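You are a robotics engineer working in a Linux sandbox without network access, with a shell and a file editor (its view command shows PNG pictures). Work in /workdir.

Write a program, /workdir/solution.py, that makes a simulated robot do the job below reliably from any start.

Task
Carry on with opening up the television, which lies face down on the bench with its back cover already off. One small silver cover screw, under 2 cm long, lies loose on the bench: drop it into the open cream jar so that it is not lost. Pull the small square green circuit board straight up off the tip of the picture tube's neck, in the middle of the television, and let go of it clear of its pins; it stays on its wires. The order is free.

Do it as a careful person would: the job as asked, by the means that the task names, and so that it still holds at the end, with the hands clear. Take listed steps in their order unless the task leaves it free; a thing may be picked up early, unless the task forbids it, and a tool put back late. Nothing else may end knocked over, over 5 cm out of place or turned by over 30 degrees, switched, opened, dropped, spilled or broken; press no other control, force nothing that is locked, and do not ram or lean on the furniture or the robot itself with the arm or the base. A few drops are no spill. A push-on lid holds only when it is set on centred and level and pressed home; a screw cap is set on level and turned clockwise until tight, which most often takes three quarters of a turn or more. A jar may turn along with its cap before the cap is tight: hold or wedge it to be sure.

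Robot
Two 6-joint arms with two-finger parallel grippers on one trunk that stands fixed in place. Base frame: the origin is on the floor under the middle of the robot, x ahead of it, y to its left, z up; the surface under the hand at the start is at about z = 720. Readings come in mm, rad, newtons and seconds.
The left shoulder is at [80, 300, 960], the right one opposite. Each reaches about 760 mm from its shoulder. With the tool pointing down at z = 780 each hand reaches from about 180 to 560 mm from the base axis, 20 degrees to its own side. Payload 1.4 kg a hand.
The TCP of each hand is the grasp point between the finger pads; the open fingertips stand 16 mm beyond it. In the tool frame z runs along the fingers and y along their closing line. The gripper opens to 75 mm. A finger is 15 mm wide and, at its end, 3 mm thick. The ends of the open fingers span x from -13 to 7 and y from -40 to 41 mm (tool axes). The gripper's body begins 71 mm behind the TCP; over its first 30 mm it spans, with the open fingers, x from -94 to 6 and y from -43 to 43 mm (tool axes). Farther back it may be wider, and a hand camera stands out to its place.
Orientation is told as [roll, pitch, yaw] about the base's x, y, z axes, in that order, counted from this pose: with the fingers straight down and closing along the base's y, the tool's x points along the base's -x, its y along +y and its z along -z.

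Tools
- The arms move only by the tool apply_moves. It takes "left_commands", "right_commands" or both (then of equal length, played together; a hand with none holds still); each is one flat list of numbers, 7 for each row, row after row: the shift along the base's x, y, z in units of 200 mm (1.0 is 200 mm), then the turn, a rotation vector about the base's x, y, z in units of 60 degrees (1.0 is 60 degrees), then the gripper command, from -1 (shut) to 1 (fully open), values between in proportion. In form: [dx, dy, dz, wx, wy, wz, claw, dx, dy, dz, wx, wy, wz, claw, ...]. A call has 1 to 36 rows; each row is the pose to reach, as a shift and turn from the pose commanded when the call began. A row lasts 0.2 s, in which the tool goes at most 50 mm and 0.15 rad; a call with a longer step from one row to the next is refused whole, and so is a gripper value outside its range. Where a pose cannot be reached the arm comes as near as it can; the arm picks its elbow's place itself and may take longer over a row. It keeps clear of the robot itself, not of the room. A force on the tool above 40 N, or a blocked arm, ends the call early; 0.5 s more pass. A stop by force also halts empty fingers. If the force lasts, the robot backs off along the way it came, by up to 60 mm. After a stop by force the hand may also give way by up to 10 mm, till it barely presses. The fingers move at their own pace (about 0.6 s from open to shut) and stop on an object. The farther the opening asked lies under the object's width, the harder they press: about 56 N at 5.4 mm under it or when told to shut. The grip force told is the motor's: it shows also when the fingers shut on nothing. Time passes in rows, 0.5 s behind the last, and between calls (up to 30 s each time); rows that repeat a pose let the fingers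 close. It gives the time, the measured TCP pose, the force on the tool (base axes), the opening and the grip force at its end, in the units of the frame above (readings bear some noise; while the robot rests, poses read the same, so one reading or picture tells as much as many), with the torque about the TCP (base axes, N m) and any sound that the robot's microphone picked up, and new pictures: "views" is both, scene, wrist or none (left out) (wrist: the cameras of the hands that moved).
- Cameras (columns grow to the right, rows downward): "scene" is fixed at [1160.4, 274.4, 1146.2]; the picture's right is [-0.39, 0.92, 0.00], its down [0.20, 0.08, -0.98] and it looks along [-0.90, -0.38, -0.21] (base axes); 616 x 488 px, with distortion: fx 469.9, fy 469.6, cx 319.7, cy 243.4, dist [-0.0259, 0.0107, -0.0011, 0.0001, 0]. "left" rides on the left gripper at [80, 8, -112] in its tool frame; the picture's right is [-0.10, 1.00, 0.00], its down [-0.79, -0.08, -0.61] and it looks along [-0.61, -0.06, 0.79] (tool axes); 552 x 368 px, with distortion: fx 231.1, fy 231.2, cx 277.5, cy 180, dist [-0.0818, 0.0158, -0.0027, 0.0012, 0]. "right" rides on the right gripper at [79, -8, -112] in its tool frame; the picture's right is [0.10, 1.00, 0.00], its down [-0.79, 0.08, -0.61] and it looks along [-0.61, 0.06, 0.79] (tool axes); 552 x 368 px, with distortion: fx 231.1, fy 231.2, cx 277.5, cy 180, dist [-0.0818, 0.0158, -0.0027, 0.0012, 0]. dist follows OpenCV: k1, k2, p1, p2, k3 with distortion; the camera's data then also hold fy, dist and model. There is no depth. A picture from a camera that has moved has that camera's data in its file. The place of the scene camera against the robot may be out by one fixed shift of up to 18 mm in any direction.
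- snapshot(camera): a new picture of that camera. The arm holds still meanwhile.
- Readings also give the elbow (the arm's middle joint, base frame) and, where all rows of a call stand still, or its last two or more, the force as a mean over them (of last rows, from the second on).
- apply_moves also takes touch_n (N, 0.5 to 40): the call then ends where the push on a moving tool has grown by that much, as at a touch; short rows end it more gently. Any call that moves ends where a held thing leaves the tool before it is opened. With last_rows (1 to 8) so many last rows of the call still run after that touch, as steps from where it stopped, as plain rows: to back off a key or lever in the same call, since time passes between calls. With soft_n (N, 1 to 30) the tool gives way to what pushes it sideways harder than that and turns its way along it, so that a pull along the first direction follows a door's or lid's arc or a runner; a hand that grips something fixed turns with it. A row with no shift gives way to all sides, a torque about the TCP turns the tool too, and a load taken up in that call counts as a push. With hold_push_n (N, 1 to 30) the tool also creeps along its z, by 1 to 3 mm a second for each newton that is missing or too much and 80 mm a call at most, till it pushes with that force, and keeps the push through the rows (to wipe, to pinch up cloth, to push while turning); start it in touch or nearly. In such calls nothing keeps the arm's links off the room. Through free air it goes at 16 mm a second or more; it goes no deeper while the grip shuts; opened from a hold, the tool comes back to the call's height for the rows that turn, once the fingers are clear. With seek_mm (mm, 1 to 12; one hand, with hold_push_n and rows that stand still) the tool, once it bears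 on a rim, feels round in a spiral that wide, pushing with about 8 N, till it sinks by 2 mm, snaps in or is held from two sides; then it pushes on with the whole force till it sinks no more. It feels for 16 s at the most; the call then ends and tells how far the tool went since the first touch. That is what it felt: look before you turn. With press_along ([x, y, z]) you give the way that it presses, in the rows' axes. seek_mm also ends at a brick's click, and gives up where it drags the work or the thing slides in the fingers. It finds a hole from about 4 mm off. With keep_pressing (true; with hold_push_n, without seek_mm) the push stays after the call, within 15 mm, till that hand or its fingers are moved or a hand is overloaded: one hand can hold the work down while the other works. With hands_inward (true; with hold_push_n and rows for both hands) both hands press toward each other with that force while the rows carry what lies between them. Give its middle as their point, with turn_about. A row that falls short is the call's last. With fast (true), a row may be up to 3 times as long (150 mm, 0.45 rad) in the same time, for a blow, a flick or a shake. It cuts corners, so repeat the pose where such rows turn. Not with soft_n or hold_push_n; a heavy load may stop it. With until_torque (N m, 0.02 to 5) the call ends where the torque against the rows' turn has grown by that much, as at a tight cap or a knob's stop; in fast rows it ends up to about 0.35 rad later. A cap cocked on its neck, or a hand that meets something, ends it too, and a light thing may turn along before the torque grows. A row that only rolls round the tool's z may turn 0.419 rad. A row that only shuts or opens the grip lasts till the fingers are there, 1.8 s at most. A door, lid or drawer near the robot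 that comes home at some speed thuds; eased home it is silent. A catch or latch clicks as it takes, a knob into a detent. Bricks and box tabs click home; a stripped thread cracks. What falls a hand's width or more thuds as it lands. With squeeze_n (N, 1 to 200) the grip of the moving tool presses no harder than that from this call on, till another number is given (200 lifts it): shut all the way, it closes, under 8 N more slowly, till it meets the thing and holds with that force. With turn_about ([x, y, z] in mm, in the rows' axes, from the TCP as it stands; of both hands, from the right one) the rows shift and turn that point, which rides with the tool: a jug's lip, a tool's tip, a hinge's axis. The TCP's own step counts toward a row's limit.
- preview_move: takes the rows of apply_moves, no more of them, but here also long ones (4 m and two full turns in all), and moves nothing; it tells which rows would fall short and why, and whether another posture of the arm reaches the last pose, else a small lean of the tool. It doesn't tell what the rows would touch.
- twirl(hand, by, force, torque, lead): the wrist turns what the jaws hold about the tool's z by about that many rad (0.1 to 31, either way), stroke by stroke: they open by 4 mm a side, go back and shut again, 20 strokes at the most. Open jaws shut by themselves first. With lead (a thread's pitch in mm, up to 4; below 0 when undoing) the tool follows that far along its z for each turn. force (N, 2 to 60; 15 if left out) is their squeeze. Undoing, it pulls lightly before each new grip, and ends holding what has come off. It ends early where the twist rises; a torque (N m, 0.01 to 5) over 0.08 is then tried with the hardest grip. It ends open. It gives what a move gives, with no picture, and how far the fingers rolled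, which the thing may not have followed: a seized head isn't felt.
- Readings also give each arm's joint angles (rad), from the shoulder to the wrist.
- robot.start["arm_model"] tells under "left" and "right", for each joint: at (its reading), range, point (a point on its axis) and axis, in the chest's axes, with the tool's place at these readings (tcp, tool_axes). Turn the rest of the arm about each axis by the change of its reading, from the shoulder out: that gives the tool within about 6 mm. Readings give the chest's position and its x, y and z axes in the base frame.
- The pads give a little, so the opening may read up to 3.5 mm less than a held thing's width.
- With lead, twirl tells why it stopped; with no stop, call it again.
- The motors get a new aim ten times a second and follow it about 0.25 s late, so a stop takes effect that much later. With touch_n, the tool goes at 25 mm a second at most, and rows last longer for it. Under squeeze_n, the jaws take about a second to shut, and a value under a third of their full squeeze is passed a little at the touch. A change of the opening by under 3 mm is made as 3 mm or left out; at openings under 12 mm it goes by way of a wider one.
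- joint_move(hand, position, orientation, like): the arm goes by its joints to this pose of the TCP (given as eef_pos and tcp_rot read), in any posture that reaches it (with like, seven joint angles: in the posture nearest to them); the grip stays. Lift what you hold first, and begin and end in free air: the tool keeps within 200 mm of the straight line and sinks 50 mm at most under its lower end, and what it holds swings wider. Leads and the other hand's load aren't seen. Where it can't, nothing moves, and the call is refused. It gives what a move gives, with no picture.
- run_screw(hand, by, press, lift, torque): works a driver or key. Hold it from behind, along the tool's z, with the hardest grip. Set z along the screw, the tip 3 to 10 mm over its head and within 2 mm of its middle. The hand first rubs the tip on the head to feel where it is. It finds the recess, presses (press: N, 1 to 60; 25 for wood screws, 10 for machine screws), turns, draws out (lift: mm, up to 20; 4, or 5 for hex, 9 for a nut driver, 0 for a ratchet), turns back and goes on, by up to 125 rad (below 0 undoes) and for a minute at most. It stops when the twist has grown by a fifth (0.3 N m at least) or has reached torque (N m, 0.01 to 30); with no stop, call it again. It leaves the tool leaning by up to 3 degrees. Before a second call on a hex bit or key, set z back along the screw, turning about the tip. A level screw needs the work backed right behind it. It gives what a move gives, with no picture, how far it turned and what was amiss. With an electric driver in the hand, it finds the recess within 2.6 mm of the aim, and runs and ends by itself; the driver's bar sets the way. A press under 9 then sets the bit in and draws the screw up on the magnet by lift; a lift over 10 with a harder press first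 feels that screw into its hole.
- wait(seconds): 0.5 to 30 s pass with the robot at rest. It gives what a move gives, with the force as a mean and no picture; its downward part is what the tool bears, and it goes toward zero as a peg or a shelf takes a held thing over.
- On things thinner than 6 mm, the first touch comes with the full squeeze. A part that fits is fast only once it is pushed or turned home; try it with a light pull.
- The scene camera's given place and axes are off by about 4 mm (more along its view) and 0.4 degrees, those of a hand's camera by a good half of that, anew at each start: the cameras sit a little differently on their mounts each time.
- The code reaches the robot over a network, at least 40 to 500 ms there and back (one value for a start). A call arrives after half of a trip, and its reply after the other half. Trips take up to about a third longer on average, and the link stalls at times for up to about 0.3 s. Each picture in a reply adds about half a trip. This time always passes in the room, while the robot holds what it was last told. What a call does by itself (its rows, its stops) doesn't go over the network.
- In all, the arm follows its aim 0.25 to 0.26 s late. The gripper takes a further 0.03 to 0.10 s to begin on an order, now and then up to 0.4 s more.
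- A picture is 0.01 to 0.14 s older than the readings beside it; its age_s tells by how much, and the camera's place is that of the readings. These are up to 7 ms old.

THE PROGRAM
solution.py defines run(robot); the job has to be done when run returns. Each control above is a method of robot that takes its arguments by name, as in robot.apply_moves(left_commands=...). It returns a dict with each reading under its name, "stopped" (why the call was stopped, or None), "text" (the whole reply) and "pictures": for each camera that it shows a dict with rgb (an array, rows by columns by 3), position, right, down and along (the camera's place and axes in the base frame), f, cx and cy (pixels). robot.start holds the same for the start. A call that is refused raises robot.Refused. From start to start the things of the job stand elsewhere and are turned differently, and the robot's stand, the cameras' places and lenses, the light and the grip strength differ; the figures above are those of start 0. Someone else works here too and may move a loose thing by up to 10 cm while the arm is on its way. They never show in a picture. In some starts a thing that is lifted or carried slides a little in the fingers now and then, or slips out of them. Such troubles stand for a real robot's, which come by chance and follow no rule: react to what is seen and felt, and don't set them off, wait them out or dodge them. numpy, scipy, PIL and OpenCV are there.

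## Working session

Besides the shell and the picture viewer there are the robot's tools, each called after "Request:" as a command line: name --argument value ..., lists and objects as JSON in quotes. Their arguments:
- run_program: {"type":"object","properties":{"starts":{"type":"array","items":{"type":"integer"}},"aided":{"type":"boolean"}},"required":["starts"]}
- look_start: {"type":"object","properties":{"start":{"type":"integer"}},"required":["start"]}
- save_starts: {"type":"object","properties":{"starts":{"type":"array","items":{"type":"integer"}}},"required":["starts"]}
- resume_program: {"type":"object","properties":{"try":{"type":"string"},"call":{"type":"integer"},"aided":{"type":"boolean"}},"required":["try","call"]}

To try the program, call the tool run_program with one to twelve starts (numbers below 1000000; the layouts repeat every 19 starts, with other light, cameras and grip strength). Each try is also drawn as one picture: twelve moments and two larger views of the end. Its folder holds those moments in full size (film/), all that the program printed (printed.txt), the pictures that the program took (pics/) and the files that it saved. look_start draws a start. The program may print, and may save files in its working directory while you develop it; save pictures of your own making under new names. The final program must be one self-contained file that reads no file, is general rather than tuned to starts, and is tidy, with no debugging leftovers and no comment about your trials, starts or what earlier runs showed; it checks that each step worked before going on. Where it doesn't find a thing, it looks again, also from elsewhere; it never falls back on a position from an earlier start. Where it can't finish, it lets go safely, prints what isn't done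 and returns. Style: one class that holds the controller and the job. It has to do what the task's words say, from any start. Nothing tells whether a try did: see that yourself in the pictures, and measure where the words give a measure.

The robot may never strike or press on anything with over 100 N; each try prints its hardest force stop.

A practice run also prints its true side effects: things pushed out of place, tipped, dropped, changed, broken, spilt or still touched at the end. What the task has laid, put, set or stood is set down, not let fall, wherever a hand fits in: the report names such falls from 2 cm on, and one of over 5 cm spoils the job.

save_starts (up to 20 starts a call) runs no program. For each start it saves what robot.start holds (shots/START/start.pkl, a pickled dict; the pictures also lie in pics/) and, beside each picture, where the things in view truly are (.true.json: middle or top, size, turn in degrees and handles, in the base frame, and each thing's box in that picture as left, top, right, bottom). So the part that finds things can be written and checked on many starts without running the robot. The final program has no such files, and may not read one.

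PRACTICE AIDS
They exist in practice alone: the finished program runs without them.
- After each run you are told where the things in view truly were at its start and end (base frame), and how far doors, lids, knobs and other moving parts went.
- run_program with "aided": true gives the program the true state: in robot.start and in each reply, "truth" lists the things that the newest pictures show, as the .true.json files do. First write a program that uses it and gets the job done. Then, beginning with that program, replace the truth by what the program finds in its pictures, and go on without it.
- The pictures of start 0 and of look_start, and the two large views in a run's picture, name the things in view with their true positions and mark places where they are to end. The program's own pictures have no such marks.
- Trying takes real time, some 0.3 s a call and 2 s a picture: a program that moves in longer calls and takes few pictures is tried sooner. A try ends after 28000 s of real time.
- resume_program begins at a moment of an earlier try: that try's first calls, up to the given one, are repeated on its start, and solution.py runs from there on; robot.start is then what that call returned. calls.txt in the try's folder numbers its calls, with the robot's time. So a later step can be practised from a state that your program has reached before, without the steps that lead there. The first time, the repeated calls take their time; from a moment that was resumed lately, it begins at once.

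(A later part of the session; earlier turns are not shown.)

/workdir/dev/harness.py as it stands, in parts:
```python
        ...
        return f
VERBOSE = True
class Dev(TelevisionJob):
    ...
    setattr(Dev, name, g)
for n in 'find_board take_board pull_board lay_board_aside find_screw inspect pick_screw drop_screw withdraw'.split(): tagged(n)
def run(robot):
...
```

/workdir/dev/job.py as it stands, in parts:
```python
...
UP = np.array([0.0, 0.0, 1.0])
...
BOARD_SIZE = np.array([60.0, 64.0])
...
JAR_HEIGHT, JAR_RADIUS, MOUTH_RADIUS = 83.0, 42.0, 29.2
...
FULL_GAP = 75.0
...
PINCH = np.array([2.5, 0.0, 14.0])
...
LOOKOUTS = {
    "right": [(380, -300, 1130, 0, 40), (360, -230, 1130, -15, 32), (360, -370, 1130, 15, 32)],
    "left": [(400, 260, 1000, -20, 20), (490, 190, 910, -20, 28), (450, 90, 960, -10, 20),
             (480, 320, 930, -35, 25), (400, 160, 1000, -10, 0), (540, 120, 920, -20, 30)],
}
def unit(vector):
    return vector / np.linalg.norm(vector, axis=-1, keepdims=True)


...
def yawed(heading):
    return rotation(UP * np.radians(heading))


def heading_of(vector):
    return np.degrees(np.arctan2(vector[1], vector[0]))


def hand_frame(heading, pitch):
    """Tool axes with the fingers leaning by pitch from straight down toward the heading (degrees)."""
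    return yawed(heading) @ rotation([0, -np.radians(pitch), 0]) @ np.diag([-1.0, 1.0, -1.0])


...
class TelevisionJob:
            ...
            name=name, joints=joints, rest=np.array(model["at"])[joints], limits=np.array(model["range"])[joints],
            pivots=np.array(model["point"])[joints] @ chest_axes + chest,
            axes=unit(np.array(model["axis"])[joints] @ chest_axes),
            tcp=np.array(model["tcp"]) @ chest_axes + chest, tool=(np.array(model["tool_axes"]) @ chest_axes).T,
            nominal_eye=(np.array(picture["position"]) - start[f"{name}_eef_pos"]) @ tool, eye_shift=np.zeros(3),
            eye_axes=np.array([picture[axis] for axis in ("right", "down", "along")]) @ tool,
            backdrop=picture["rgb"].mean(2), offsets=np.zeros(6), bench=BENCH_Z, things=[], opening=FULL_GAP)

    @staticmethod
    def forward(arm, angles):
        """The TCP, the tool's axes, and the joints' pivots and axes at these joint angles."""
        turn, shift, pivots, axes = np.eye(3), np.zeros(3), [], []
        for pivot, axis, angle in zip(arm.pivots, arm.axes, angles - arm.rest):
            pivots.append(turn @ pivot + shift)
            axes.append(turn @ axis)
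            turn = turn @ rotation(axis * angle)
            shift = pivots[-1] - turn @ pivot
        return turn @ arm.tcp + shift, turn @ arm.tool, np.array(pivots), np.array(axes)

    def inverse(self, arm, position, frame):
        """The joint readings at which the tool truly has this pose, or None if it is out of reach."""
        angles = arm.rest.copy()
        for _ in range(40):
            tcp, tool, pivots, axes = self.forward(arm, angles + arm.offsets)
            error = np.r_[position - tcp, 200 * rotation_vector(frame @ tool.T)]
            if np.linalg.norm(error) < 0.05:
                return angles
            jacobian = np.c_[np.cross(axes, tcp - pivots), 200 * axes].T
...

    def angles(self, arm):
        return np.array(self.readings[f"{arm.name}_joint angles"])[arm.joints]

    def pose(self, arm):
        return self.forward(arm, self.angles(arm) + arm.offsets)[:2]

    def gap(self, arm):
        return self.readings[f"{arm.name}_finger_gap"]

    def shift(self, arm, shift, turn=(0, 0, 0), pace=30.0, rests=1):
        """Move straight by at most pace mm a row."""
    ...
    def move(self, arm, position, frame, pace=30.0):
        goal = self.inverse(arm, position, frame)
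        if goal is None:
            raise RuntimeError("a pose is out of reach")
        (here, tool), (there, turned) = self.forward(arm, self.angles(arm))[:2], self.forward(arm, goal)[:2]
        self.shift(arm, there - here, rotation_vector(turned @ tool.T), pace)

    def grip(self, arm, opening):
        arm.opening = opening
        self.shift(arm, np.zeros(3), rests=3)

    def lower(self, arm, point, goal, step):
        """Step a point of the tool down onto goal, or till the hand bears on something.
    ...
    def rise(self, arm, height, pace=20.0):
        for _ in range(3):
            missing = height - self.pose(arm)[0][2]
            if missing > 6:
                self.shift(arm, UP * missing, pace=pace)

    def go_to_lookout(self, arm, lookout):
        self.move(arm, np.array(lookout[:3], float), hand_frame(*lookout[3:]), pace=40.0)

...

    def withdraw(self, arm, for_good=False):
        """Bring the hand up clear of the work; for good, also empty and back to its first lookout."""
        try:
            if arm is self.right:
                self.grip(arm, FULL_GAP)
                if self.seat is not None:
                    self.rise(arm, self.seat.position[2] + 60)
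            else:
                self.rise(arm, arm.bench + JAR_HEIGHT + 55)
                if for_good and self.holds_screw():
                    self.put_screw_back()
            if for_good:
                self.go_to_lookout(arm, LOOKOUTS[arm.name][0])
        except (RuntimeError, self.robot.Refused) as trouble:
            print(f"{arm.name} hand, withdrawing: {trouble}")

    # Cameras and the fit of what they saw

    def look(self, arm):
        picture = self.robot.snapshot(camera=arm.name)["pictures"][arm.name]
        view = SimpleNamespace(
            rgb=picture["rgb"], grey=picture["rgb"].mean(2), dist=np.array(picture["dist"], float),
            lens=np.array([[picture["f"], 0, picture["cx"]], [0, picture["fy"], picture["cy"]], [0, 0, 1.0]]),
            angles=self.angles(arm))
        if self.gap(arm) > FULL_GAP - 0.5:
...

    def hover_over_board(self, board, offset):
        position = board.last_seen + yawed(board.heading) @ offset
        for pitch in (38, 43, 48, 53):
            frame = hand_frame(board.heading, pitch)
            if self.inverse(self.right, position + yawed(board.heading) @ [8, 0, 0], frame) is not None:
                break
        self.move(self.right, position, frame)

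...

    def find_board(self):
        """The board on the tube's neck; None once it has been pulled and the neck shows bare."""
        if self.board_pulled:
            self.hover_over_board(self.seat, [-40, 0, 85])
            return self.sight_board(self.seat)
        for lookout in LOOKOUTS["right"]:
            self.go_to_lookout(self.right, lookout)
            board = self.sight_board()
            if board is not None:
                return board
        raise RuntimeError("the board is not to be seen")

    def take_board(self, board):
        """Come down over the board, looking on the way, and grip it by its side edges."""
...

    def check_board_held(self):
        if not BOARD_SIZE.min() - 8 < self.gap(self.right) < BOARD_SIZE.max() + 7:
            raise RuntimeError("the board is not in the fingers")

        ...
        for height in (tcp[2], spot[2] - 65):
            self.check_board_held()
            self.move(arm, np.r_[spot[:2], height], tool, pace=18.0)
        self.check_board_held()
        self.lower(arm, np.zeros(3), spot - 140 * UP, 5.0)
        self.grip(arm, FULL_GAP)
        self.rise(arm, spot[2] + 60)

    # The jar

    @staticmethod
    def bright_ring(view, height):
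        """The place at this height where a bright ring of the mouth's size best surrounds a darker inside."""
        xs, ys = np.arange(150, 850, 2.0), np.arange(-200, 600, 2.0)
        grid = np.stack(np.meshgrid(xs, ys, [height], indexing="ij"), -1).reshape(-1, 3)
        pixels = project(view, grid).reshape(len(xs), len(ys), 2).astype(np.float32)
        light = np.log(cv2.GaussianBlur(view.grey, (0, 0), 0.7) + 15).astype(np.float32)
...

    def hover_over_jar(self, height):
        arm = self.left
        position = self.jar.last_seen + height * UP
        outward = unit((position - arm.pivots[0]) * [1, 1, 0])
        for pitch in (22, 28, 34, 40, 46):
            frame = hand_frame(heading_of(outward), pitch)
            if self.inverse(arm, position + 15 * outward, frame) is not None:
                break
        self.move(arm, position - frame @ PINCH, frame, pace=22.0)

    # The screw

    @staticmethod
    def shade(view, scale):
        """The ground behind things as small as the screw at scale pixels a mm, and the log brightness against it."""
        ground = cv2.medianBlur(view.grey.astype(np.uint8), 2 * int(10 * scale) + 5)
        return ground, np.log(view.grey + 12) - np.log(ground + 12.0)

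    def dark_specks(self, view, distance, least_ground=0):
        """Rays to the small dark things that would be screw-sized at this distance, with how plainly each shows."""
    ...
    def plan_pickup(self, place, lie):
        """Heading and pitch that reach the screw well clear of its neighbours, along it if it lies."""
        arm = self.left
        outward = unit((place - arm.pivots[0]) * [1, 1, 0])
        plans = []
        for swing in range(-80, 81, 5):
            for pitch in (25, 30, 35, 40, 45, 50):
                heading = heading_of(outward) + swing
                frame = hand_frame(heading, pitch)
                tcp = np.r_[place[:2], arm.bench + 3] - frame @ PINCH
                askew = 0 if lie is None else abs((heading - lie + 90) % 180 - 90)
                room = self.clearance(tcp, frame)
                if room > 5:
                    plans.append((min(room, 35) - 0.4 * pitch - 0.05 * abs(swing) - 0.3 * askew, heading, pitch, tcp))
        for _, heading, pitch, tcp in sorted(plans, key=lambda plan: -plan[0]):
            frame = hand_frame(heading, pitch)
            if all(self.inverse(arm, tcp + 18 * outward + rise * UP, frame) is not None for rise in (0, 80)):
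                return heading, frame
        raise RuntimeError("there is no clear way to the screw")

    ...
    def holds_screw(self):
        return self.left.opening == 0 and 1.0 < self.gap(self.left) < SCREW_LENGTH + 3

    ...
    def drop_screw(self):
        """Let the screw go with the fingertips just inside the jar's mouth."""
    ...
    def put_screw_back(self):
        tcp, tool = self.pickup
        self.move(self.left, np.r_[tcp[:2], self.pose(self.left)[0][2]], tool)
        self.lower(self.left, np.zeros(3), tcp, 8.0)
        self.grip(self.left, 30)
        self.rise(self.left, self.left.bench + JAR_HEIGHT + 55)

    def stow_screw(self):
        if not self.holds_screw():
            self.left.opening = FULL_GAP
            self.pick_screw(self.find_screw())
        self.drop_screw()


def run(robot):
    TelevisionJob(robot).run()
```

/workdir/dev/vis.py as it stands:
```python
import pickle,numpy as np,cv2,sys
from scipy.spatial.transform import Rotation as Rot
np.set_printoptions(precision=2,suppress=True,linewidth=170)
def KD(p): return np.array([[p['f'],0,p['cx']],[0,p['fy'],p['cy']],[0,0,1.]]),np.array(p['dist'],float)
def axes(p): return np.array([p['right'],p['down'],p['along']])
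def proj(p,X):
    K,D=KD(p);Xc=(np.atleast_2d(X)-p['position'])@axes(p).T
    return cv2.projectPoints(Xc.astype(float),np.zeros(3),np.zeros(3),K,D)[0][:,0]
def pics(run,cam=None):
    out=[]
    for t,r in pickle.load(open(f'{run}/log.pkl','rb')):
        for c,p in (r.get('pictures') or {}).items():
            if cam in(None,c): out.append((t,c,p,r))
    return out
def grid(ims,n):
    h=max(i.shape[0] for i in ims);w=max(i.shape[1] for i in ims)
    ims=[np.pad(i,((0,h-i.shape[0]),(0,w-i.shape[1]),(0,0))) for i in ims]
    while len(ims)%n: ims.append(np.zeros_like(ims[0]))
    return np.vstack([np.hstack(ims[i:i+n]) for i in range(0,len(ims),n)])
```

```bash
cd /workdir/dev; cat > t5.py <<'E'
import pickle,json,glob,numpy as np
from job import *
class Fake: Refused=KeyError
F=Fake();F.start=pickle.load(open('../shots/0/start.pkl','rb'));J=TelevisionJob(F)
for s in range(19):
    T={t['name']:t for f in glob.glob(f'../shots/{s}/pics/*.true.json') for t in json.load(open(f))['things']}
    b=np.array(T['tube neck board']['centre'])+[0,0,7]
    def mp(o,az=-14):
        for p in range(20,70,2):
            if J.inverse(J.right,b+yawed(-14)@o,hand_frame(az,p)) is not None: return p
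    print(s,b,[mp(o) for o in ([0,0,0],[0,0,50],[0,0,80],[-30,-20,75],[-50,25,90])],[[mp([u,128,z],az) for z in (45,-105)] for u,az in ((20,-14),(0,-14),(0,10),(-15,-14))])
E
python t5.py
```

```text
0 [ 542. -340.  994.] [20, 26, 30, 26, 26] [[38, 20], [34, 20], [32, 20], [30, 20]]
1 [ 471. -270.  994.] [20, 20, 22, 20, 22] [[28, 20], [26, 20], [22, 20], [24, 20]]
2 [ 577. -234.  994.] [26, 34, 40, 32, 34] [[52, 36], [50, 32], [44, 28], [46, 28]]
3 [ 577. -305.  994.] [26, 32, 38, 30, 32] [[46, 30], [42, 26], [40, 24], [40, 22]]
4 [ 577. -305.  994.] [26, 32, 38, 30, 32] [[46, 30], [42, 26], [40, 24], [40, 22]]
5 [ 577. -305.  994.] [26, 32, 38, 30, 32] [[46, 30], [42, 26], [40, 24], [40, 22]]
6 [ 542. -340.  994.] [20, 26, 30, 26, 26] [[38, 20], [34, 20], [32, 20], [30, 20]]
7 [ 507. -234.  994.] [20, 22, 28, 22, 26] [[38, 20], [36, 20], [32, 20], [32, 20]]
8 [ 577. -305.  994.] [26, 32, 38, 30, 32] [[46, 30], [42, 26], [40, 24], [40, 22]]
9 [ 507. -305.  994.] [20, 20, 26, 22, 24] [[32, 20], [28, 20], [26, 20], [26, 20]]
10 [ 542. -340.  994.] [20, 26, 30, 26, 26] [[38, 20], [34, 20], [32, 20], [30, 20]]
11 [ 542. -270.  994.] [20, 26, 32, 26, 28] [[42, 24], [38, 20], [36, 20], [36, 20]]
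12 [ 542. -340.  994.] [20, 26, 30, 26, 26] [[38, 20], [34, 20], [32, 20], [30, 20]]
13 [ 507. -234.  994.] [20, 22, 28, 22, 26] [[38, 20], [36, 20], [32, 20], [32, 20]]
14 [ 507. -376.  994.] [20, 22, 26, 22, 22] [[28, 20], [26, 20], [24, 20], [24, 20]]
15 [ 507. -234.  994.] [20, 22, 28, 22, 26] [[38, 20], [36, 20], [32, 20], [32, 20]]
16 [ 577. -305.  994.] [26, 32, 38, 30, 32] [[46, 30], [42, 26], [40, 24], [40, 22]]
17 [ 577. -234.  994.] [26, 34, 40, 32, 34] [[52, 36], [50, 32], [44, 28], [46, 28]]
18 [ 507. -234.  994.] [20, 22, 28, 22, 26] [[38, 20], [36, 20], [32, 20], [32, 20]]
```

View /workdir/runs/008_start4/film.png

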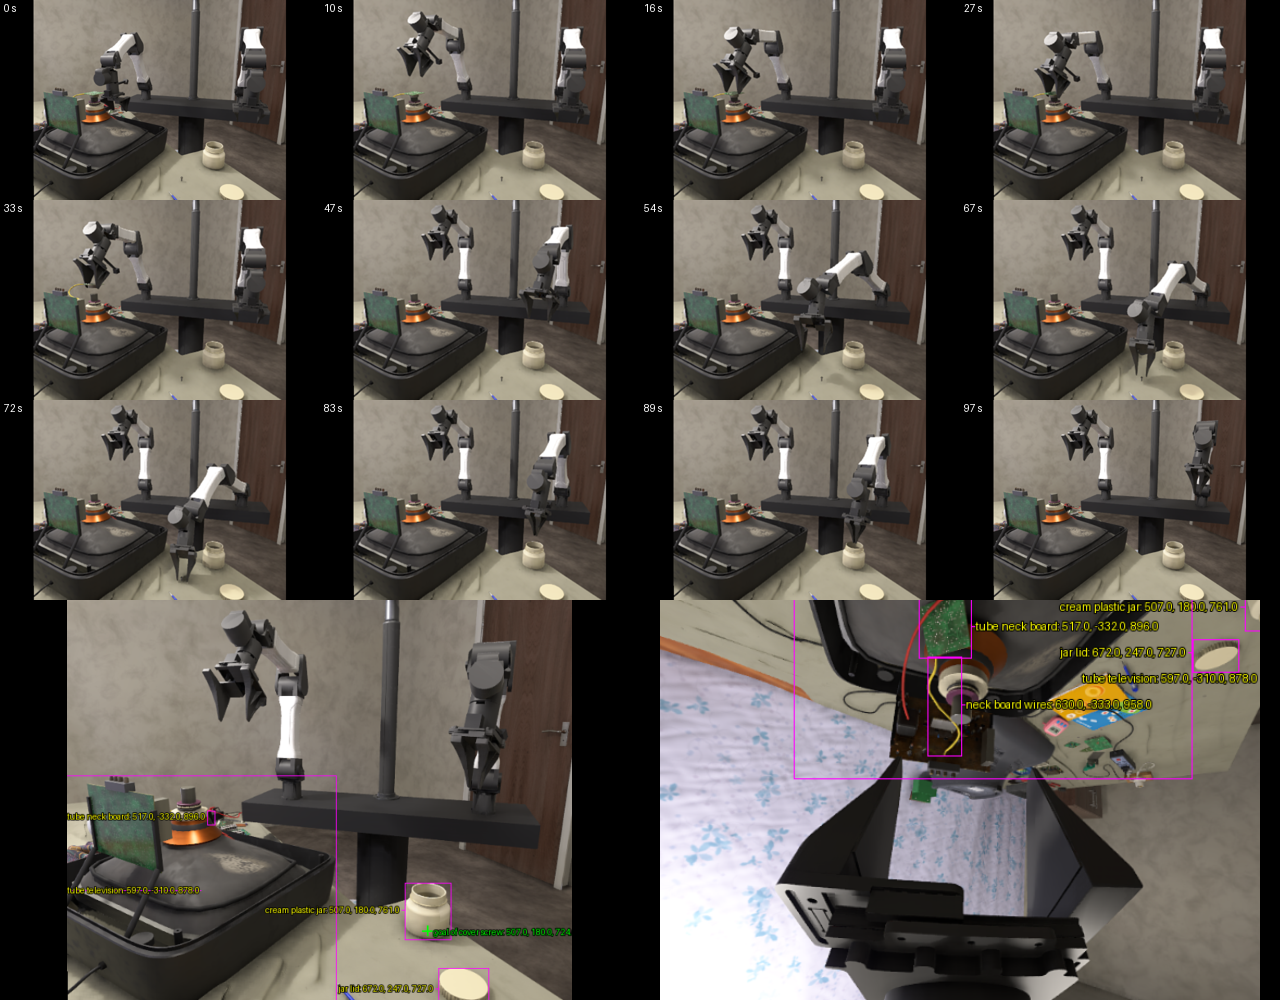

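```bash
cd /workdir/dev; python - <<'E'
s=open('job.py').read()
def rep(a,b,new):
    global s
    i=s.index(a);j=s.index(b,i);s=s[:i]+new+s[j:]
rep("    def angles(self, arm):","    def angles(self, arm):",'''    @staticmethod
    def outward(arm, position):
        return unit((position - arm.pivots[0]) * [1, 1, 0])

    def leaning(self, arm, position, heading, pitch):
        """Tool axes with this pitch, or with as much more as it takes to reach the position with room to spare."""
        beyond = position + 12 * self.outward(arm, position)
        while pitch < 60 and self.inverse(arm, beyond, hand_frame(heading, pitch)) is None:
            pitch += 3
        return hand_frame(heading, pitch)

''')
rep("    def withdraw(","    # Cameras and",'''    def withdraw(self, arm, for_good=False):
        """Bring the hand up clear of the work; for good, also empty and back to its first lookout."""
        try:
            if arm is self.left:
                self.rise(arm, arm.bench + JAR_HEIGHT + 55)
                if for_good and self.holds_screw():
                    self.put_screw_back()
            elif self.seat is not None and (for_good or not self.holds_board()):
                self.grip(arm, FULL_GAP)
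                self.rise(arm, self.seat.position[2] + 50)
            if for_good:
                self.go_to_lookout(arm, LOOKOUTS[arm.name][0])
        except (RuntimeError, self.robot.Refused) as trouble:
            print(f"{arm.name} hand, withdrawing: {trouble}")

''')
rep("    def hover_over_board(","    def find_board(",'''    def board_frame(self, board):
        return self.leaning(self.right, board.position + 85 * UP, board.heading, 36)

    def hover_over_board(self, board, offset):
        self.move(self.right, board.last_seen + yawed(board.heading) @ offset, self.board_frame(board))

    def remove_board(self):
        if not self.holds_board():
            board = self.find_board()
            if board is None:
                return
            self.take_board(board)
        self.pull_board()
        self.lay_board_aside()
        if self.find_board() is not None:
            raise RuntimeError("the board is still on the neck")

''')
rep("    def check_board_held(","    # The jar",'''    def holds_board(self):
        return self.right.opening == 0 and BOARD_SIZE.min() - 8 < self.gap(self.right) < BOARD_SIZE.max() + 7

    def check_board_held(self):
        if not self.holds_board():
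            raise RuntimeError("the board is not in the fingers")

    def pull_board(self):
        """Pull straight up, a little harder at a time, till the hand comes up with the board."""
        arm, top, step, steps = self.right, self.seat.position[2], 8.0, 16
        for _ in range(steps):
            if self.board_pulled or self.pose(arm)[0][2] > top + 15:
                break
            self.shift(arm, step * UP, pace=3.0)
            self.check_board_held()
        else:
            self.shift(arm, -steps * step * UP, pace=10.0)
            raise RuntimeError("the board doesn't come off")
        self.board_pulled = True
        self.rise(arm, top + 46, pace=10.0)

    def lay_board_aside(self):
        """Set the board on the back of the tube beside the neck, within the length of its wires."""
        arm, heading = self.right, self.seat.heading
        spot = self.seat.position + yawed(heading) @ [10, 125, 0]
        for position in (spot + 42 * UP, spot - 65 * UP):
            self.check_board_held()
            self.move(arm, position, self.leaning(arm, position, heading, 36), pace=18.0)
        self.check_board_held()
        self.lower(arm, np.zeros(3), spot - 140 * UP, 5.0)
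        self.grip(arm, FULL_GAP)
        self.rise(arm, spot[2] - 40)
        self.move(arm, spot + 50 * UP, self.leaning(arm, spot + 50 * UP, heading, 36))

''')
rep("    def hover_over_jar(","    # The screw",'''    def hover_over_jar(self, height):
        arm = self.left
        position = self.jar.last_seen + height * UP
        frame = self.leaning(arm, position, heading_of(self.outward(arm, position)), 22)
        self.move(arm, position - frame @ PINCH, frame, pace=22.0)

    def look_into_jar(self):
        """A view from right above the jar's mouth, or None if the arm can't take the camera there."""
        arm = self.left
        for swing in (0, 30, 60, -30, 85, -60):
            heading = heading_of(self.outward(arm, self.jar.position)) + swing
            frame = hand_frame(heading, -10)
            tcp = self.jar.last_seen + yawed(heading) @ [-6, 0, 172] - frame @ arm.nominal_eye
            if self.inverse(arm, tcp, frame) is not None:
                self.move(arm, tcp, frame)
                return self.look(arm)
        return None

''')
s=s.replace("outward = unit((place - arm.pivots[0]) * [1, 1, 0])","outward = self.outward(arm, place)")
s=s.replace('''        self.drop_screw()
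''','''        self.drop_screw()
        self.left.opening = FULL_GAP
        self.look_into_jar()
''')
open('job.py','w').write(s)
E
sed -i 's/^VERBOSE = True/VERBOSE = False/; s/drop_screw withdraw/drop_screw look_into_jar withdraw/' harness.py
cat job.py harness.py > ../solution.py
```

```text
(no output)
```

Request:
run_program --starts '[21,22,26,30,33,34,36,39]'

```text
start 21: the program ran to its end; ended at 165 s after 93 calls; force stops 0; side effects: none; picture: runs/009_start21/film.png
truly, at the start (base frame, mm): cover screw middle [650.0, 156.0, 728.0], turned -45.0 degrees; tube neck board middle [577.0, -234.0, 987.0], turned -104.0 degrees; cream plastic jar middle [452.0, 230.0, 761.0], turned -129.0 degrees; cross-head screwdriver middle [299.0, -143.0, 733.0], turned 69.0 degrees; tube television middle [597.0, -239.0, 878.0], turned -104.0 degrees; amber lighter middle [210.0, -331.0, 725.0], turned 71.0 degrees; charger circuit board middle [224.0, -446.0, 730.0], turned -160.0 degrees; glue tube middle [257.0, -475.0, 734.0], turned -70.0 degrees; red battery middle [321.0, -507.0, 725.0], turned 28.0 degrees; neck board wires middle [657.0, -264.0, 979.0]; insulating tape roll middle [374.0, -564.0, 729.0], turned -135.0 degrees; jar lid middle [672.0, 318.0, 727.0], turned -135.0 degrees; paper tape roll middle [309.0, -574.0, 726.0], turned -115.0 degrees; hot-melt glue stick middle [186.0, -517.0, 725.0], turned 108.0 degrees; terminal circuit board middle [87.0, -442.0, 731.0], turned -41.0 degrees; blue mains tester middle [770.0, 183.0, 727.0], turned -132.0 degrees
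truly, at the end (base frame, mm): cover screw middle [481.0, 227.0, 727.0], turned -108.0 degrees; screw jar top [452.0, 230.0, 724.0], turned -129.0 degrees; tube neck board middle [678.0, -95.0, 845.0], turned -151.0 degrees; cream plastic jar middle [452.0, 230.0, 761.0], turned -129.0 degrees; jar lid middle [672.0, 318.0, 727.0], turned -135.0 degrees; neck board wires middle [690.0, -196.0, 931.0]; tube television middle [597.0, -239.0, 878.0], turned -104.0 degrees; cross-head screwdriver middle [299.0, -143.0, 733.0], turned 69.0 degrees; amber lighter middle [210.0, -331.0, 725.0], turned 71.0 degrees; charger circuit board middle [224.0, -446.0, 730.0], turned -160.0 degrees
truly, parts that move: yellow notebook cover turns from 0 (shut) to 180 (open) degrees: -0 at the start, -0 to -0 on the way, -0 at the end; blue notebook cover turns from 0 (shut) to 180 (open) degrees: -0 at the start, -0 to -0 on the way, -0 at the end
  #17 grip 63.0 57.9
  #23 pull_board ['heard: pop']
  pull 7 [ -4.4  -1.7 -14. ]
  #77 grip 5.1 57.9
t 164.6 calls 94

start 22: the program ran to its end; ended at 115 s after 84 calls; force stops 0; side effects: none; picture: runs/009_start22/film.png
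truly, at the start (base frame, mm): cover screw middle [650.0, 85.0, 728.0], turned -45.0 degrees; screw jar top [517.0, 217.0, 724.0], turned 76.0 degrees; tube neck board middle [577.0, -305.0, 987.0], turned -104.0 degrees; cross-head screwdriver middle [299.0, -213.0, 733.0], turned 69.0 degrees; cream plastic jar middle [517.0, 217.0, 761.0], turned 76.0 degrees; tube television middle [597.0, -310.0, 878.0], turned -104.0 degrees; amber lighter middle [210.0, -402.0, 725.0], turned 71.0 degrees; neck board wires middle [657.0, -335.0, 979.0]; charger circuit board middle [224.0, -516.0, 730.0], turned -160.0 degrees; jar lid middle [672.0, 247.0, 727.0], turned -135.0 degrees; glue tube middle [257.0, -546.0, 734.0], turned -70.0 degrees; red battery middle [321.0, -577.0, 725.0], turned 28.0 degrees; insulating tape roll middle [374.0, -635.0, 729.0], turned -135.0 degrees; hot-melt glue stick middle [186.0, -588.0, 725.0], turned 108.0 degrees; terminal circuit board middle [87.0, -512.0, 731.0], turned -41.0 degrees
truly, at the end (base frame, mm): cover screw middle [548.0, 227.0, 732.0], turned -77.0 degrees; screw jar top [517.0, 217.0, 724.0], turned 76.0 degrees; tube neck board middle [669.0, -167.0, 849.0], turned -148.0 degrees; cream plastic jar middle [517.0, 217.0, 761.0], turned 76.0 degrees; neck board wires middle [686.0, -268.0, 933.0]; jar lid middle [672.0, 247.0, 727.0], turned -135.0 degrees; tube television middle [597.0, -310.0, 878.0], turned -104.0 degrees; cross-head screwdriver middle [299.0, -213.0, 733.0], turned 69.0 degrees
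truly, parts that move: yellow notebook cover turns from 0 (shut) to 180 (open) degrees: -0 at the start, -0 to -0 on the way, -0 at the end; blue notebook cover turns from 0 (shut) to 180 (open) degrees: -0 at the start, -0 to -0 on the way, -0 at the end
  #16 grip 62.9 50.3
  #22 pull_board ['heard: pop']
  pull 7 [ -3.7  -1.1 -12.7]
  #69 grip 6.6 50.0
t 115.0 calls 85

start 26: the program ran to its end; ended at 129 s after 88 calls; force stops 0; side effects: none; picture: runs/009_start26/film.png
truly, at the start (base frame, mm): cover screw middle [580.0, 156.0, 728.0], turned -45.0 degrees; tube neck board middle [507.0, -234.0, 987.0], turned -104.0 degrees; cream plastic jar middle [423.0, 255.0, 761.0], turned -107.0 degrees; cross-head screwdriver middle [229.0, -143.0, 733.0], turned 69.0 degrees; amber lighter middle [139.0, -331.0, 725.0], turned 71.0 degrees; tube television middle [526.0, -239.0, 878.0], turned -104.0 degrees; charger circuit board middle [153.0, -446.0, 730.0], turned -160.0 degrees; glue tube middle [186.0, -475.0, 734.0], turned -70.0 degrees; jar lid middle [601.0, 318.0, 727.0], turned -135.0 degrees; red battery middle [250.0, -507.0, 725.0], turned 28.0 degrees; neck board wires middle [586.0, -264.0, 979.0]; glue tube cap middle [130.0, -496.0, 745.0], turned -70.0 degrees; long circuit board middle [139.0, -498.0, 731.0], turned 168.0 degrees; insulating tape roll middle [303.0, -564.0, 729.0], turned -135.0 degrees; paper tape roll middle [239.0, -574.0, 726.0], turned -115.0 degrees; hot-melt glue stick middle [116.0, -517.0, 725.0], turned 108.0 degrees
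truly, at the end (base frame, mm): cover screw middle [419.0, 267.0, 727.0], turned -19.0 degrees; screw jar top [423.0, 255.0, 724.0], turned -107.0 degrees; tube neck board middle [578.0, -106.0, 855.0], turned -140.0 degrees; cream plastic jar middle [423.0, 255.0, 761.0], turned -107.0 degrees; neck board wires middle [609.0, -203.0, 934.0]; jar lid middle [601.0, 318.0, 727.0], turned -135.0 degrees; tube television middle [526.0, -239.0, 878.0], turned -104.0 degrees; blue mains tester middle [700.0, 183.0, 727.0], turned -132.0 degrees; cross-head screwdriver middle [229.0, -143.0, 733.0], turned 69.0 degrees
truly, parts that move: yellow notebook cover turns from 0 (shut) to 180 (open) degrees: -0 at the start, -0 to -0 on the way, -0 at the end; blue notebook cover turns from 0 (shut) to 180 (open) degrees: -0 at the start, -0 to -0 on the way, -0 at the end
  #17 grip 62.8 54.6
  #22 pull_board ['heard: pop']
  pull 6 [ -2.   -2.1 -13.8]
  #73 grip 6.5 54.7
t 128.8 calls 89

start 30: the program ran to its end; ended at 136 s after 95 calls; force stops 0; side effects: none; picture: runs/009_start30/film.png
truly, at the start (base frame, mm): tube neck board middle [542.0, -270.0, 987.0], turned -104.0 degrees; tube television middle [561.0, -274.0, 878.0], turned -104.0 degrees; cream plastic jar middle [507.0, 235.0, 761.0], turned 8.0 degrees; cross-head screwdriver middle [264.0, -178.0, 733.0], turned 69.0 degrees; neck board wires middle [621.0, -299.0, 979.0]; amber lighter middle [174.0, -366.0, 725.0], turned 71.0 degrees; jar lid middle [636.0, 283.0, 727.0], turned -135.0 degrees; charger circuit board middle [188.0, -481.0, 730.0], turned -160.0 degrees; insulating tape roll middle [339.0, -599.0, 729.0], turned -135.0 degrees; long circuit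 board middle [174.0, -533.0, 731.0], turned 168.0 degrees; paper tape roll middle [274.0, -609.0, 726.0], turned -115.0 degrees; hot-melt glue stick middle [151.0, -552.0, 725.0], turned 108.0 degrees; broken circuit board middle [135.0, -562.0, 736.0], turned 37.0 degrees; blue mains tester middle [735.0, 148.0, 727.0], turned -132.0 degrees; terminal circuit board middle [52.0, -477.0, 731.0], turned -41.0 degrees
truly, at the end (base frame, mm): cover screw middle [519.0, 243.0, 727.0], turned -61.0 degrees; screw jar top [507.0, 235.0, 724.0], turned 8.0 degrees; tube neck board middle [626.0, -134.0, 851.0], turned -145.0 degrees; cream plastic jar middle [507.0, 235.0, 761.0], turned 8.0 degrees; neck board wires middle [649.0, -233.0, 934.0]; jar lid middle [636.0, 283.0, 727.0], turned -135.0 degrees; tube television middle [561.0, -274.0, 878.0], turned -104.0 degrees; cross-head screwdriver middle [264.0, -178.0, 733.0], turned 69.0 degrees
truly, parts that move: yellow notebook cover turns from 0 (shut) to 180 (open) degrees: -0 at the start, -0 to -0 on the way, -0 at the end; blue notebook cover turns from 0 (shut) to 180 (open) degrees: -0 at the start, -0 to -0 on the way, -0 at the end
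  #16 grip 63.1 58.5
  #21 pull_board ['heard: pop']
  pull 6 [ -3.6  -2.3 -12.3]
  #80 grip 6.5 59.1
t 135.8 calls 96

start 33: the program ran to its end; ended at 167 s after 94 calls; force stops 0; side effects: none; picture: runs/009_start33/film.png
truly, at the start (base frame, mm): cover screw middle [580.0, 14.0, 728.0], turned -45.0 degrees; screw jar top [450.0, 141.0, 724.0], turned -134.0 degrees; tube neck board middle [507.0, -376.0, 987.0], turned -104.0 degrees; cross-head screwdriver middle [229.0, -284.0, 733.0], turned 69.0 degrees; cream plastic jar middle [450.0, 141.0, 761.0], turned -134.0 degrees; tube television middle [526.0, -381.0, 878.0], turned -104.0 degrees; jar lid middle [601.0, 177.0, 727.0], turned -135.0 degrees; amber lighter middle [139.0, -472.0, 725.0], turned 71.0 degrees; neck board wires middle [586.0, -405.0, 979.0]; charger circuit board middle [153.0, -587.0, 730.0], turned -160.0 degrees; glue tube middle [186.0, -616.0, 734.0], turned -70.0 degrees; red battery middle [250.0, -648.0, 725.0], turned 28.0 degrees; glue tube cap middle [130.0, -637.0, 745.0], turned -70.0 degrees; long circuit board middle [139.0, -639.0, 731.0], turned 168.0 degrees; blue mains tester middle [700.0, 42.0, 727.0], turned -132.0 degrees; insulating tape roll middle [303.0, -705.0, 729.0], turned -135.0 degrees
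truly, at the end (base frame, mm): cover screw middle [452.0, 134.0, 727.0], turned 80.0 degrees; screw jar top [450.0, 141.0, 724.0], turned -134.0 degrees; tube neck board middle [589.0, -243.0, 853.0], turned -142.0 degrees; cream plastic jar middle [450.0, 141.0, 761.0], turned -134.0 degrees; neck board wires middle [613.0, -342.0, 933.0]; jar lid middle [601.0, 177.0, 727.0], turned -135.0 degrees; tube television middle [526.0, -381.0, 878.0], turned -104.0 degrees; cross-head screwdriver middle [229.0, -284.0, 733.0], turned 69.0 degrees
truly, parts that move: yellow notebook cover turns from 0 (shut) to 180 (open) degrees: -0 at the start, -0 to -0 on the way, -0 at the end; blue notebook cover turns from 0 (shut) to 180 (open) degrees: -0 at the start, -0 to -0 on the way, -0 at the end
  #16 grip 62.9 55.8
  #25 pull_board ['heard: pop']
  pull 9 [ -2.    0.6 -22.6]
  #78 grip 6.8 55.9
t 166.7 calls 95

start 34: the program ran to its end; ended at 126 s after 95 calls; force stops 0; side effects: none; picture: runs/009_start34/film.png
truly, at the start (base frame, mm): cover screw middle [580.0, 156.0, 728.0], turned -45.0 degrees; screw jar top [481.0, 277.0, 724.0], turned 36.0 degrees; tube neck board middle [507.0, -234.0, 987.0], turned -104.0 degrees; cream plastic jar middle [481.0, 277.0, 761.0], turned 36.0 degrees; cross-head screwdriver middle [229.0, -143.0, 733.0], turned 69.0 degrees; amber lighter middle [139.0, -331.0, 725.0], turned 71.0 degrees; tube television middle [526.0, -239.0, 878.0], turned -104.0 degrees; charger circuit board middle [153.0, -446.0, 730.0], turned -160.0 degrees; jar lid middle [601.0, 318.0, 727.0], turned -135.0 degrees; glue tube middle [186.0, -475.0, 734.0], turned -70.0 degrees; red battery middle [250.0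, -507.0, 725.0], turned 28.0 degrees; neck board wires middle [586.0, -264.0, 979.0]; insulating tape roll middle [303.0, -564.0, 729.0], turned -135.0 degrees; paper tape roll middle [239.0, -574.0, 726.0], turned -115.0 degrees; hot-melt glue stick middle [116.0, -517.0, 725.0], turned 108.0 degrees; terminal circuit board middle [17.0, -442.0, 731.0], turned -41.0 degrees
truly, at the end (base frame, mm): cover screw middle [458.0, 274.0, 727.0], turned 36.0 degrees; screw jar top [481.0, 277.0, 724.0], turned 36.0 degrees; tube neck board middle [590.0, -98.0, 851.0], turned -145.0 degrees; cream plastic jar middle [481.0, 277.0, 761.0], turned 36.0 degrees; neck board wires middle [613.0, -198.0, 933.0]; jar lid middle [601.0, 318.0, 727.0], turned -135.0 degrees; tube television middle [526.0, -239.0, 878.0], turned -104.0 degrees; blue mains tester middle [700.0, 183.0, 727.0], turned -132.0 degrees
truly, parts that move: yellow notebook cover turns from 0 (shut) to 180 (open) degrees: -0 at the start, -0 to -0 on the way, -0 at the end; blue notebook cover turns from 0 (shut) to 180 (open) degrees: -0 at the start, -0 to -0 on the way, -0 at the end
  #16 grip 63.0 54.6
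  #21 pull_board ['heard: pop']
  pull 6 [ -3.4  -3.7 -14.1]
  #80 grip 6.6 55.2
t 125.6 calls 96

start 36: the program ran to its end; ended at 123 s after 87 calls; force stops 0; side effects: none; picture: runs/009_start36/film.png
truly, at the start (base frame, mm): cover screw middle [650.0, 156.0, 728.0], turned -45.0 degrees; screw jar top [484.0, 236.0, 724.0], turned -29.0 degrees; tube neck board middle [577.0, -234.0, 987.0], turned -104.0 degrees; cream plastic jar middle [484.0, 236.0, 761.0], turned -29.0 degrees; cross-head screwdriver middle [299.0, -143.0, 733.0], turned 69.0 degrees; tube television middle [597.0, -239.0, 878.0], turned -104.0 degrees; glue tube middle [257.0, -475.0, 734.0], turned -70.0 degrees; red battery middle [321.0, -507.0, 725.0], turned 28.0 degrees; neck board wires middle [657.0, -264.0, 979.0]; insulating tape roll middle [374.0, -564.0, 729.0], turned -135.0 degrees; long circuit board middle [209.0, -498.0, 731.0], turned 168.0 degrees; jar lid middle [672.0, 318.0, 727.0], turned -135.0 degrees; paper tape roll middle [309.0, -574.0, 726.0], turned -115.0 degrees; broken circuit board middle [170.0, -527.0, 736.0], turned 37.0 degrees; terminal circuit board middle [87.0, -442.0, 731.0], turned -41.0 degrees; blue mains tester middle [770.0, 183.0, 727.0], turned -132.0 degrees
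truly, at the end (base frame, mm): cover screw middle [507.0, 223.0, 727.0], turned -174.0 degrees; screw jar top [484.0, 236.0, 724.0], turned -29.0 degrees; tube neck board middle [651.0, -103.0, 854.0], turned -141.0 degrees; cream plastic jar middle [484.0, 236.0, 761.0], turned -29.0 degrees; neck board wires middle [680.0, -202.0, 934.0]; jar lid middle [672.0, 318.0, 727.0], turned -135.0 degrees; tube television middle [597.0, -239.0, 878.0], turned -104.0 degrees
truly, parts that move: yellow notebook cover turns from 0 (shut) to 180 (open) degrees: -0 at the start, -0 to -0 on the way, -0 at the end; blue notebook cover turns from 0 (shut) to 180 (open) degrees: -0 at the start, -0 to -0 on the way, -0 at the end
  #16 grip 62.9 57.6
  #23 pull_board ['heard: pop']
  pull 7 [ -2.8  -3.3 -14.7]
  #72 grip 6.2 58.7
t 123.4 calls 88

start 39: the program ran to its end; ended at 116 s after 83 calls; force stops 0; side effects: none; picture: runs/009_start39/film.png
truly, at the start (base frame, mm): cover screw middle [544.0, 120.0, 728.0], turned -45.0 degrees; tube neck board middle [471.0, -270.0, 987.0], turned -104.0 degrees; cream plastic jar middle [433.0, 261.0, 761.0], turned -36.0 degrees; tube television middle [491.0, -274.0, 878.0], turned -104.0 degrees; cross-head screwdriver middle [193.0, -178.0, 733.0], turned 69.0 degrees; jar lid middle [566.0, 283.0, 727.0], turned -135.0 degrees; neck board wires middle [551.0, -299.0, 979.0]; amber lighter middle [104.0, -366.0, 725.0], turned 71.0 degrees; charger circuit board middle [118.0, -481.0, 730.0], turned -160.0 degrees; glue tube middle [151.0, -510.0, 734.0], turned -70.0 degrees; red battery middle [215.0, -542.0, 725.0], turned 28.0 degrees; insulating tape roll middle [268.0, -599.0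, 729.0], turned -135.0 degrees; long circuit board middle [103.0, -533.0, 731.0], turned 168.0 degrees; blue mains tester middle [664.0, 148.0, 727.0], turned -132.0 degrees; paper tape roll middle [203.0, -609.0, 726.0], turned -115.0 degrees; hot-melt glue stick middle [80.0, -552.0, 725.0], turned 108.0 degrees
truly, at the end (base frame, mm): cover screw middle [432.0, 273.0, 727.0], turned -18.0 degrees; screw jar top [433.0, 261.0, 724.0], turned -36.0 degrees; tube neck board middle [546.0, -138.0, 854.0], turned -142.0 degrees; cream plastic jar middle [433.0, 261.0, 761.0], turned -36.0 degrees; neck board wires middle [574.0, -237.0, 933.0]; jar lid middle [566.0, 283.0, 727.0], turned -135.0 degrees; tube television middle [491.0, -274.0, 878.0], turned -104.0 degrees; blue mains tester middle [664.0, 148.0, 727.0], turned -132.0 degrees
truly, parts that move: yellow notebook cover turns from 0 (shut) to 180 (open) degrees: -0 at the start, -0 to -0 on the way, -0 at the end; blue notebook cover turns from 0 (shut) to 180 (open) degrees: -0 at the start, -0 to -0 on the way, -0 at the end
  #16 grip 63.0 59.5
  #21 pull_board ['heard: pop']
  pull 6 [ -1.5  -2.  -14.6]
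  #68 grip 6.6 59.0
t 115.5 calls 84
```

```bash
cd /workdir/dev; cat > m.py <<'E'
from vis import *
import glob
ims=[]
for run in sorted(glob.glob('../runs/009_*')):
    L=[x for x in pics(run,'left') if x[0]=='look_into_jar']
    if L: ims.append(L[0][2]['rgb'][:200,130:430,::-1])
    log=pickle.load(open(run+'/log.pkl','rb'))
    print(run,len(L),[round(r['right_eef_pos'][2]) for t,r in log if t=='lay_board_aside'],[r['right_ft_force'][2] for t,r in log if t=='lay_board_aside'][-4], 'drop gap',[r['left_finger_gap'] for t,r in log if t=='drop_screw'][-3:])
cv2.imwrite('a.png',cv2.resize(grid(ims,4),None,fx=1.4,fy=1.4,interpolation=cv2.INTER_CUBIC))
E
python m.py
```

```text
../runs/009_start21 1 [1040, 928, 912, 912, 909, 899, 895, 889, 888, 886, 884, 883, 883, 882, 884, 933, 964, 1026] -0.6 drop gap [17.1, 17.1, 17.1]
../runs/009_start22 1 [1045, 935, 929, 924, 917, 916, 912, 903, 902, 893, 893, 889, 886, 886, 885, 884, 885, 925, 963, 1036] 3.9 drop gap [18.7, 18.7, 18.7]
../runs/009_start26 1 [1040, 929, 920, 919, 915, 912, 907, 902, 899, 893, 888, 883, 881, 880, 880, 880, 879, 879, 878, 878, 878, 899, 954, 1056] 6.0 drop gap [18.5, 18.5, 18.5]
../runs/009_start30 1 [1047, 928, 926, 918, 918, 909, 907, 903, 898, 892, 887, 885, 884, 884, 883, 883, 882, 882, 882, 881, 881, 880, 879, 879, 879, 878, 877, 892, 940, 954, 1060] -0.5 drop gap [18.5, 18.5, 18.5]
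../runs/009_start33 1 [1041, 933, 930, 924, 919, 914, 910, 905, 900, 895, 890, 886, 884, 883, 882, 882, 881, 880, 880, 880, 879, 879, 878, 877, 876, 892, 955, 1054] 8.4 drop gap [18.6, 18.6, 18.6]
../runs/009_start34 1 [1050, 932, 928, 922, 922, 919, 914, 911, 906, 903, 900, 898, 897, 896, 896, 895, 895, 895, 895, 895, 894, 895, 894, 894, 895, 907, 957, 967, 1064] -1.2 drop gap [18.6, 18.6, 18.6]
../runs/009_start36 1 [1039, 923, 905, 907, 904, 896, 893, 891, 885, 881, 882, 880, 878, 877, 877, 877, 877, 915, 966, 1025] 3.6 drop gap [18.1, 18.1, 18.1]
../runs/009_start39 1 [1039, 931, 927, 922, 919, 916, 911, 906, 900, 896, 890, 886, 885, 885, 884, 883, 884, 924, 954, 1056] 4.5 drop gap [18.6, 18.6, 18.6]
```

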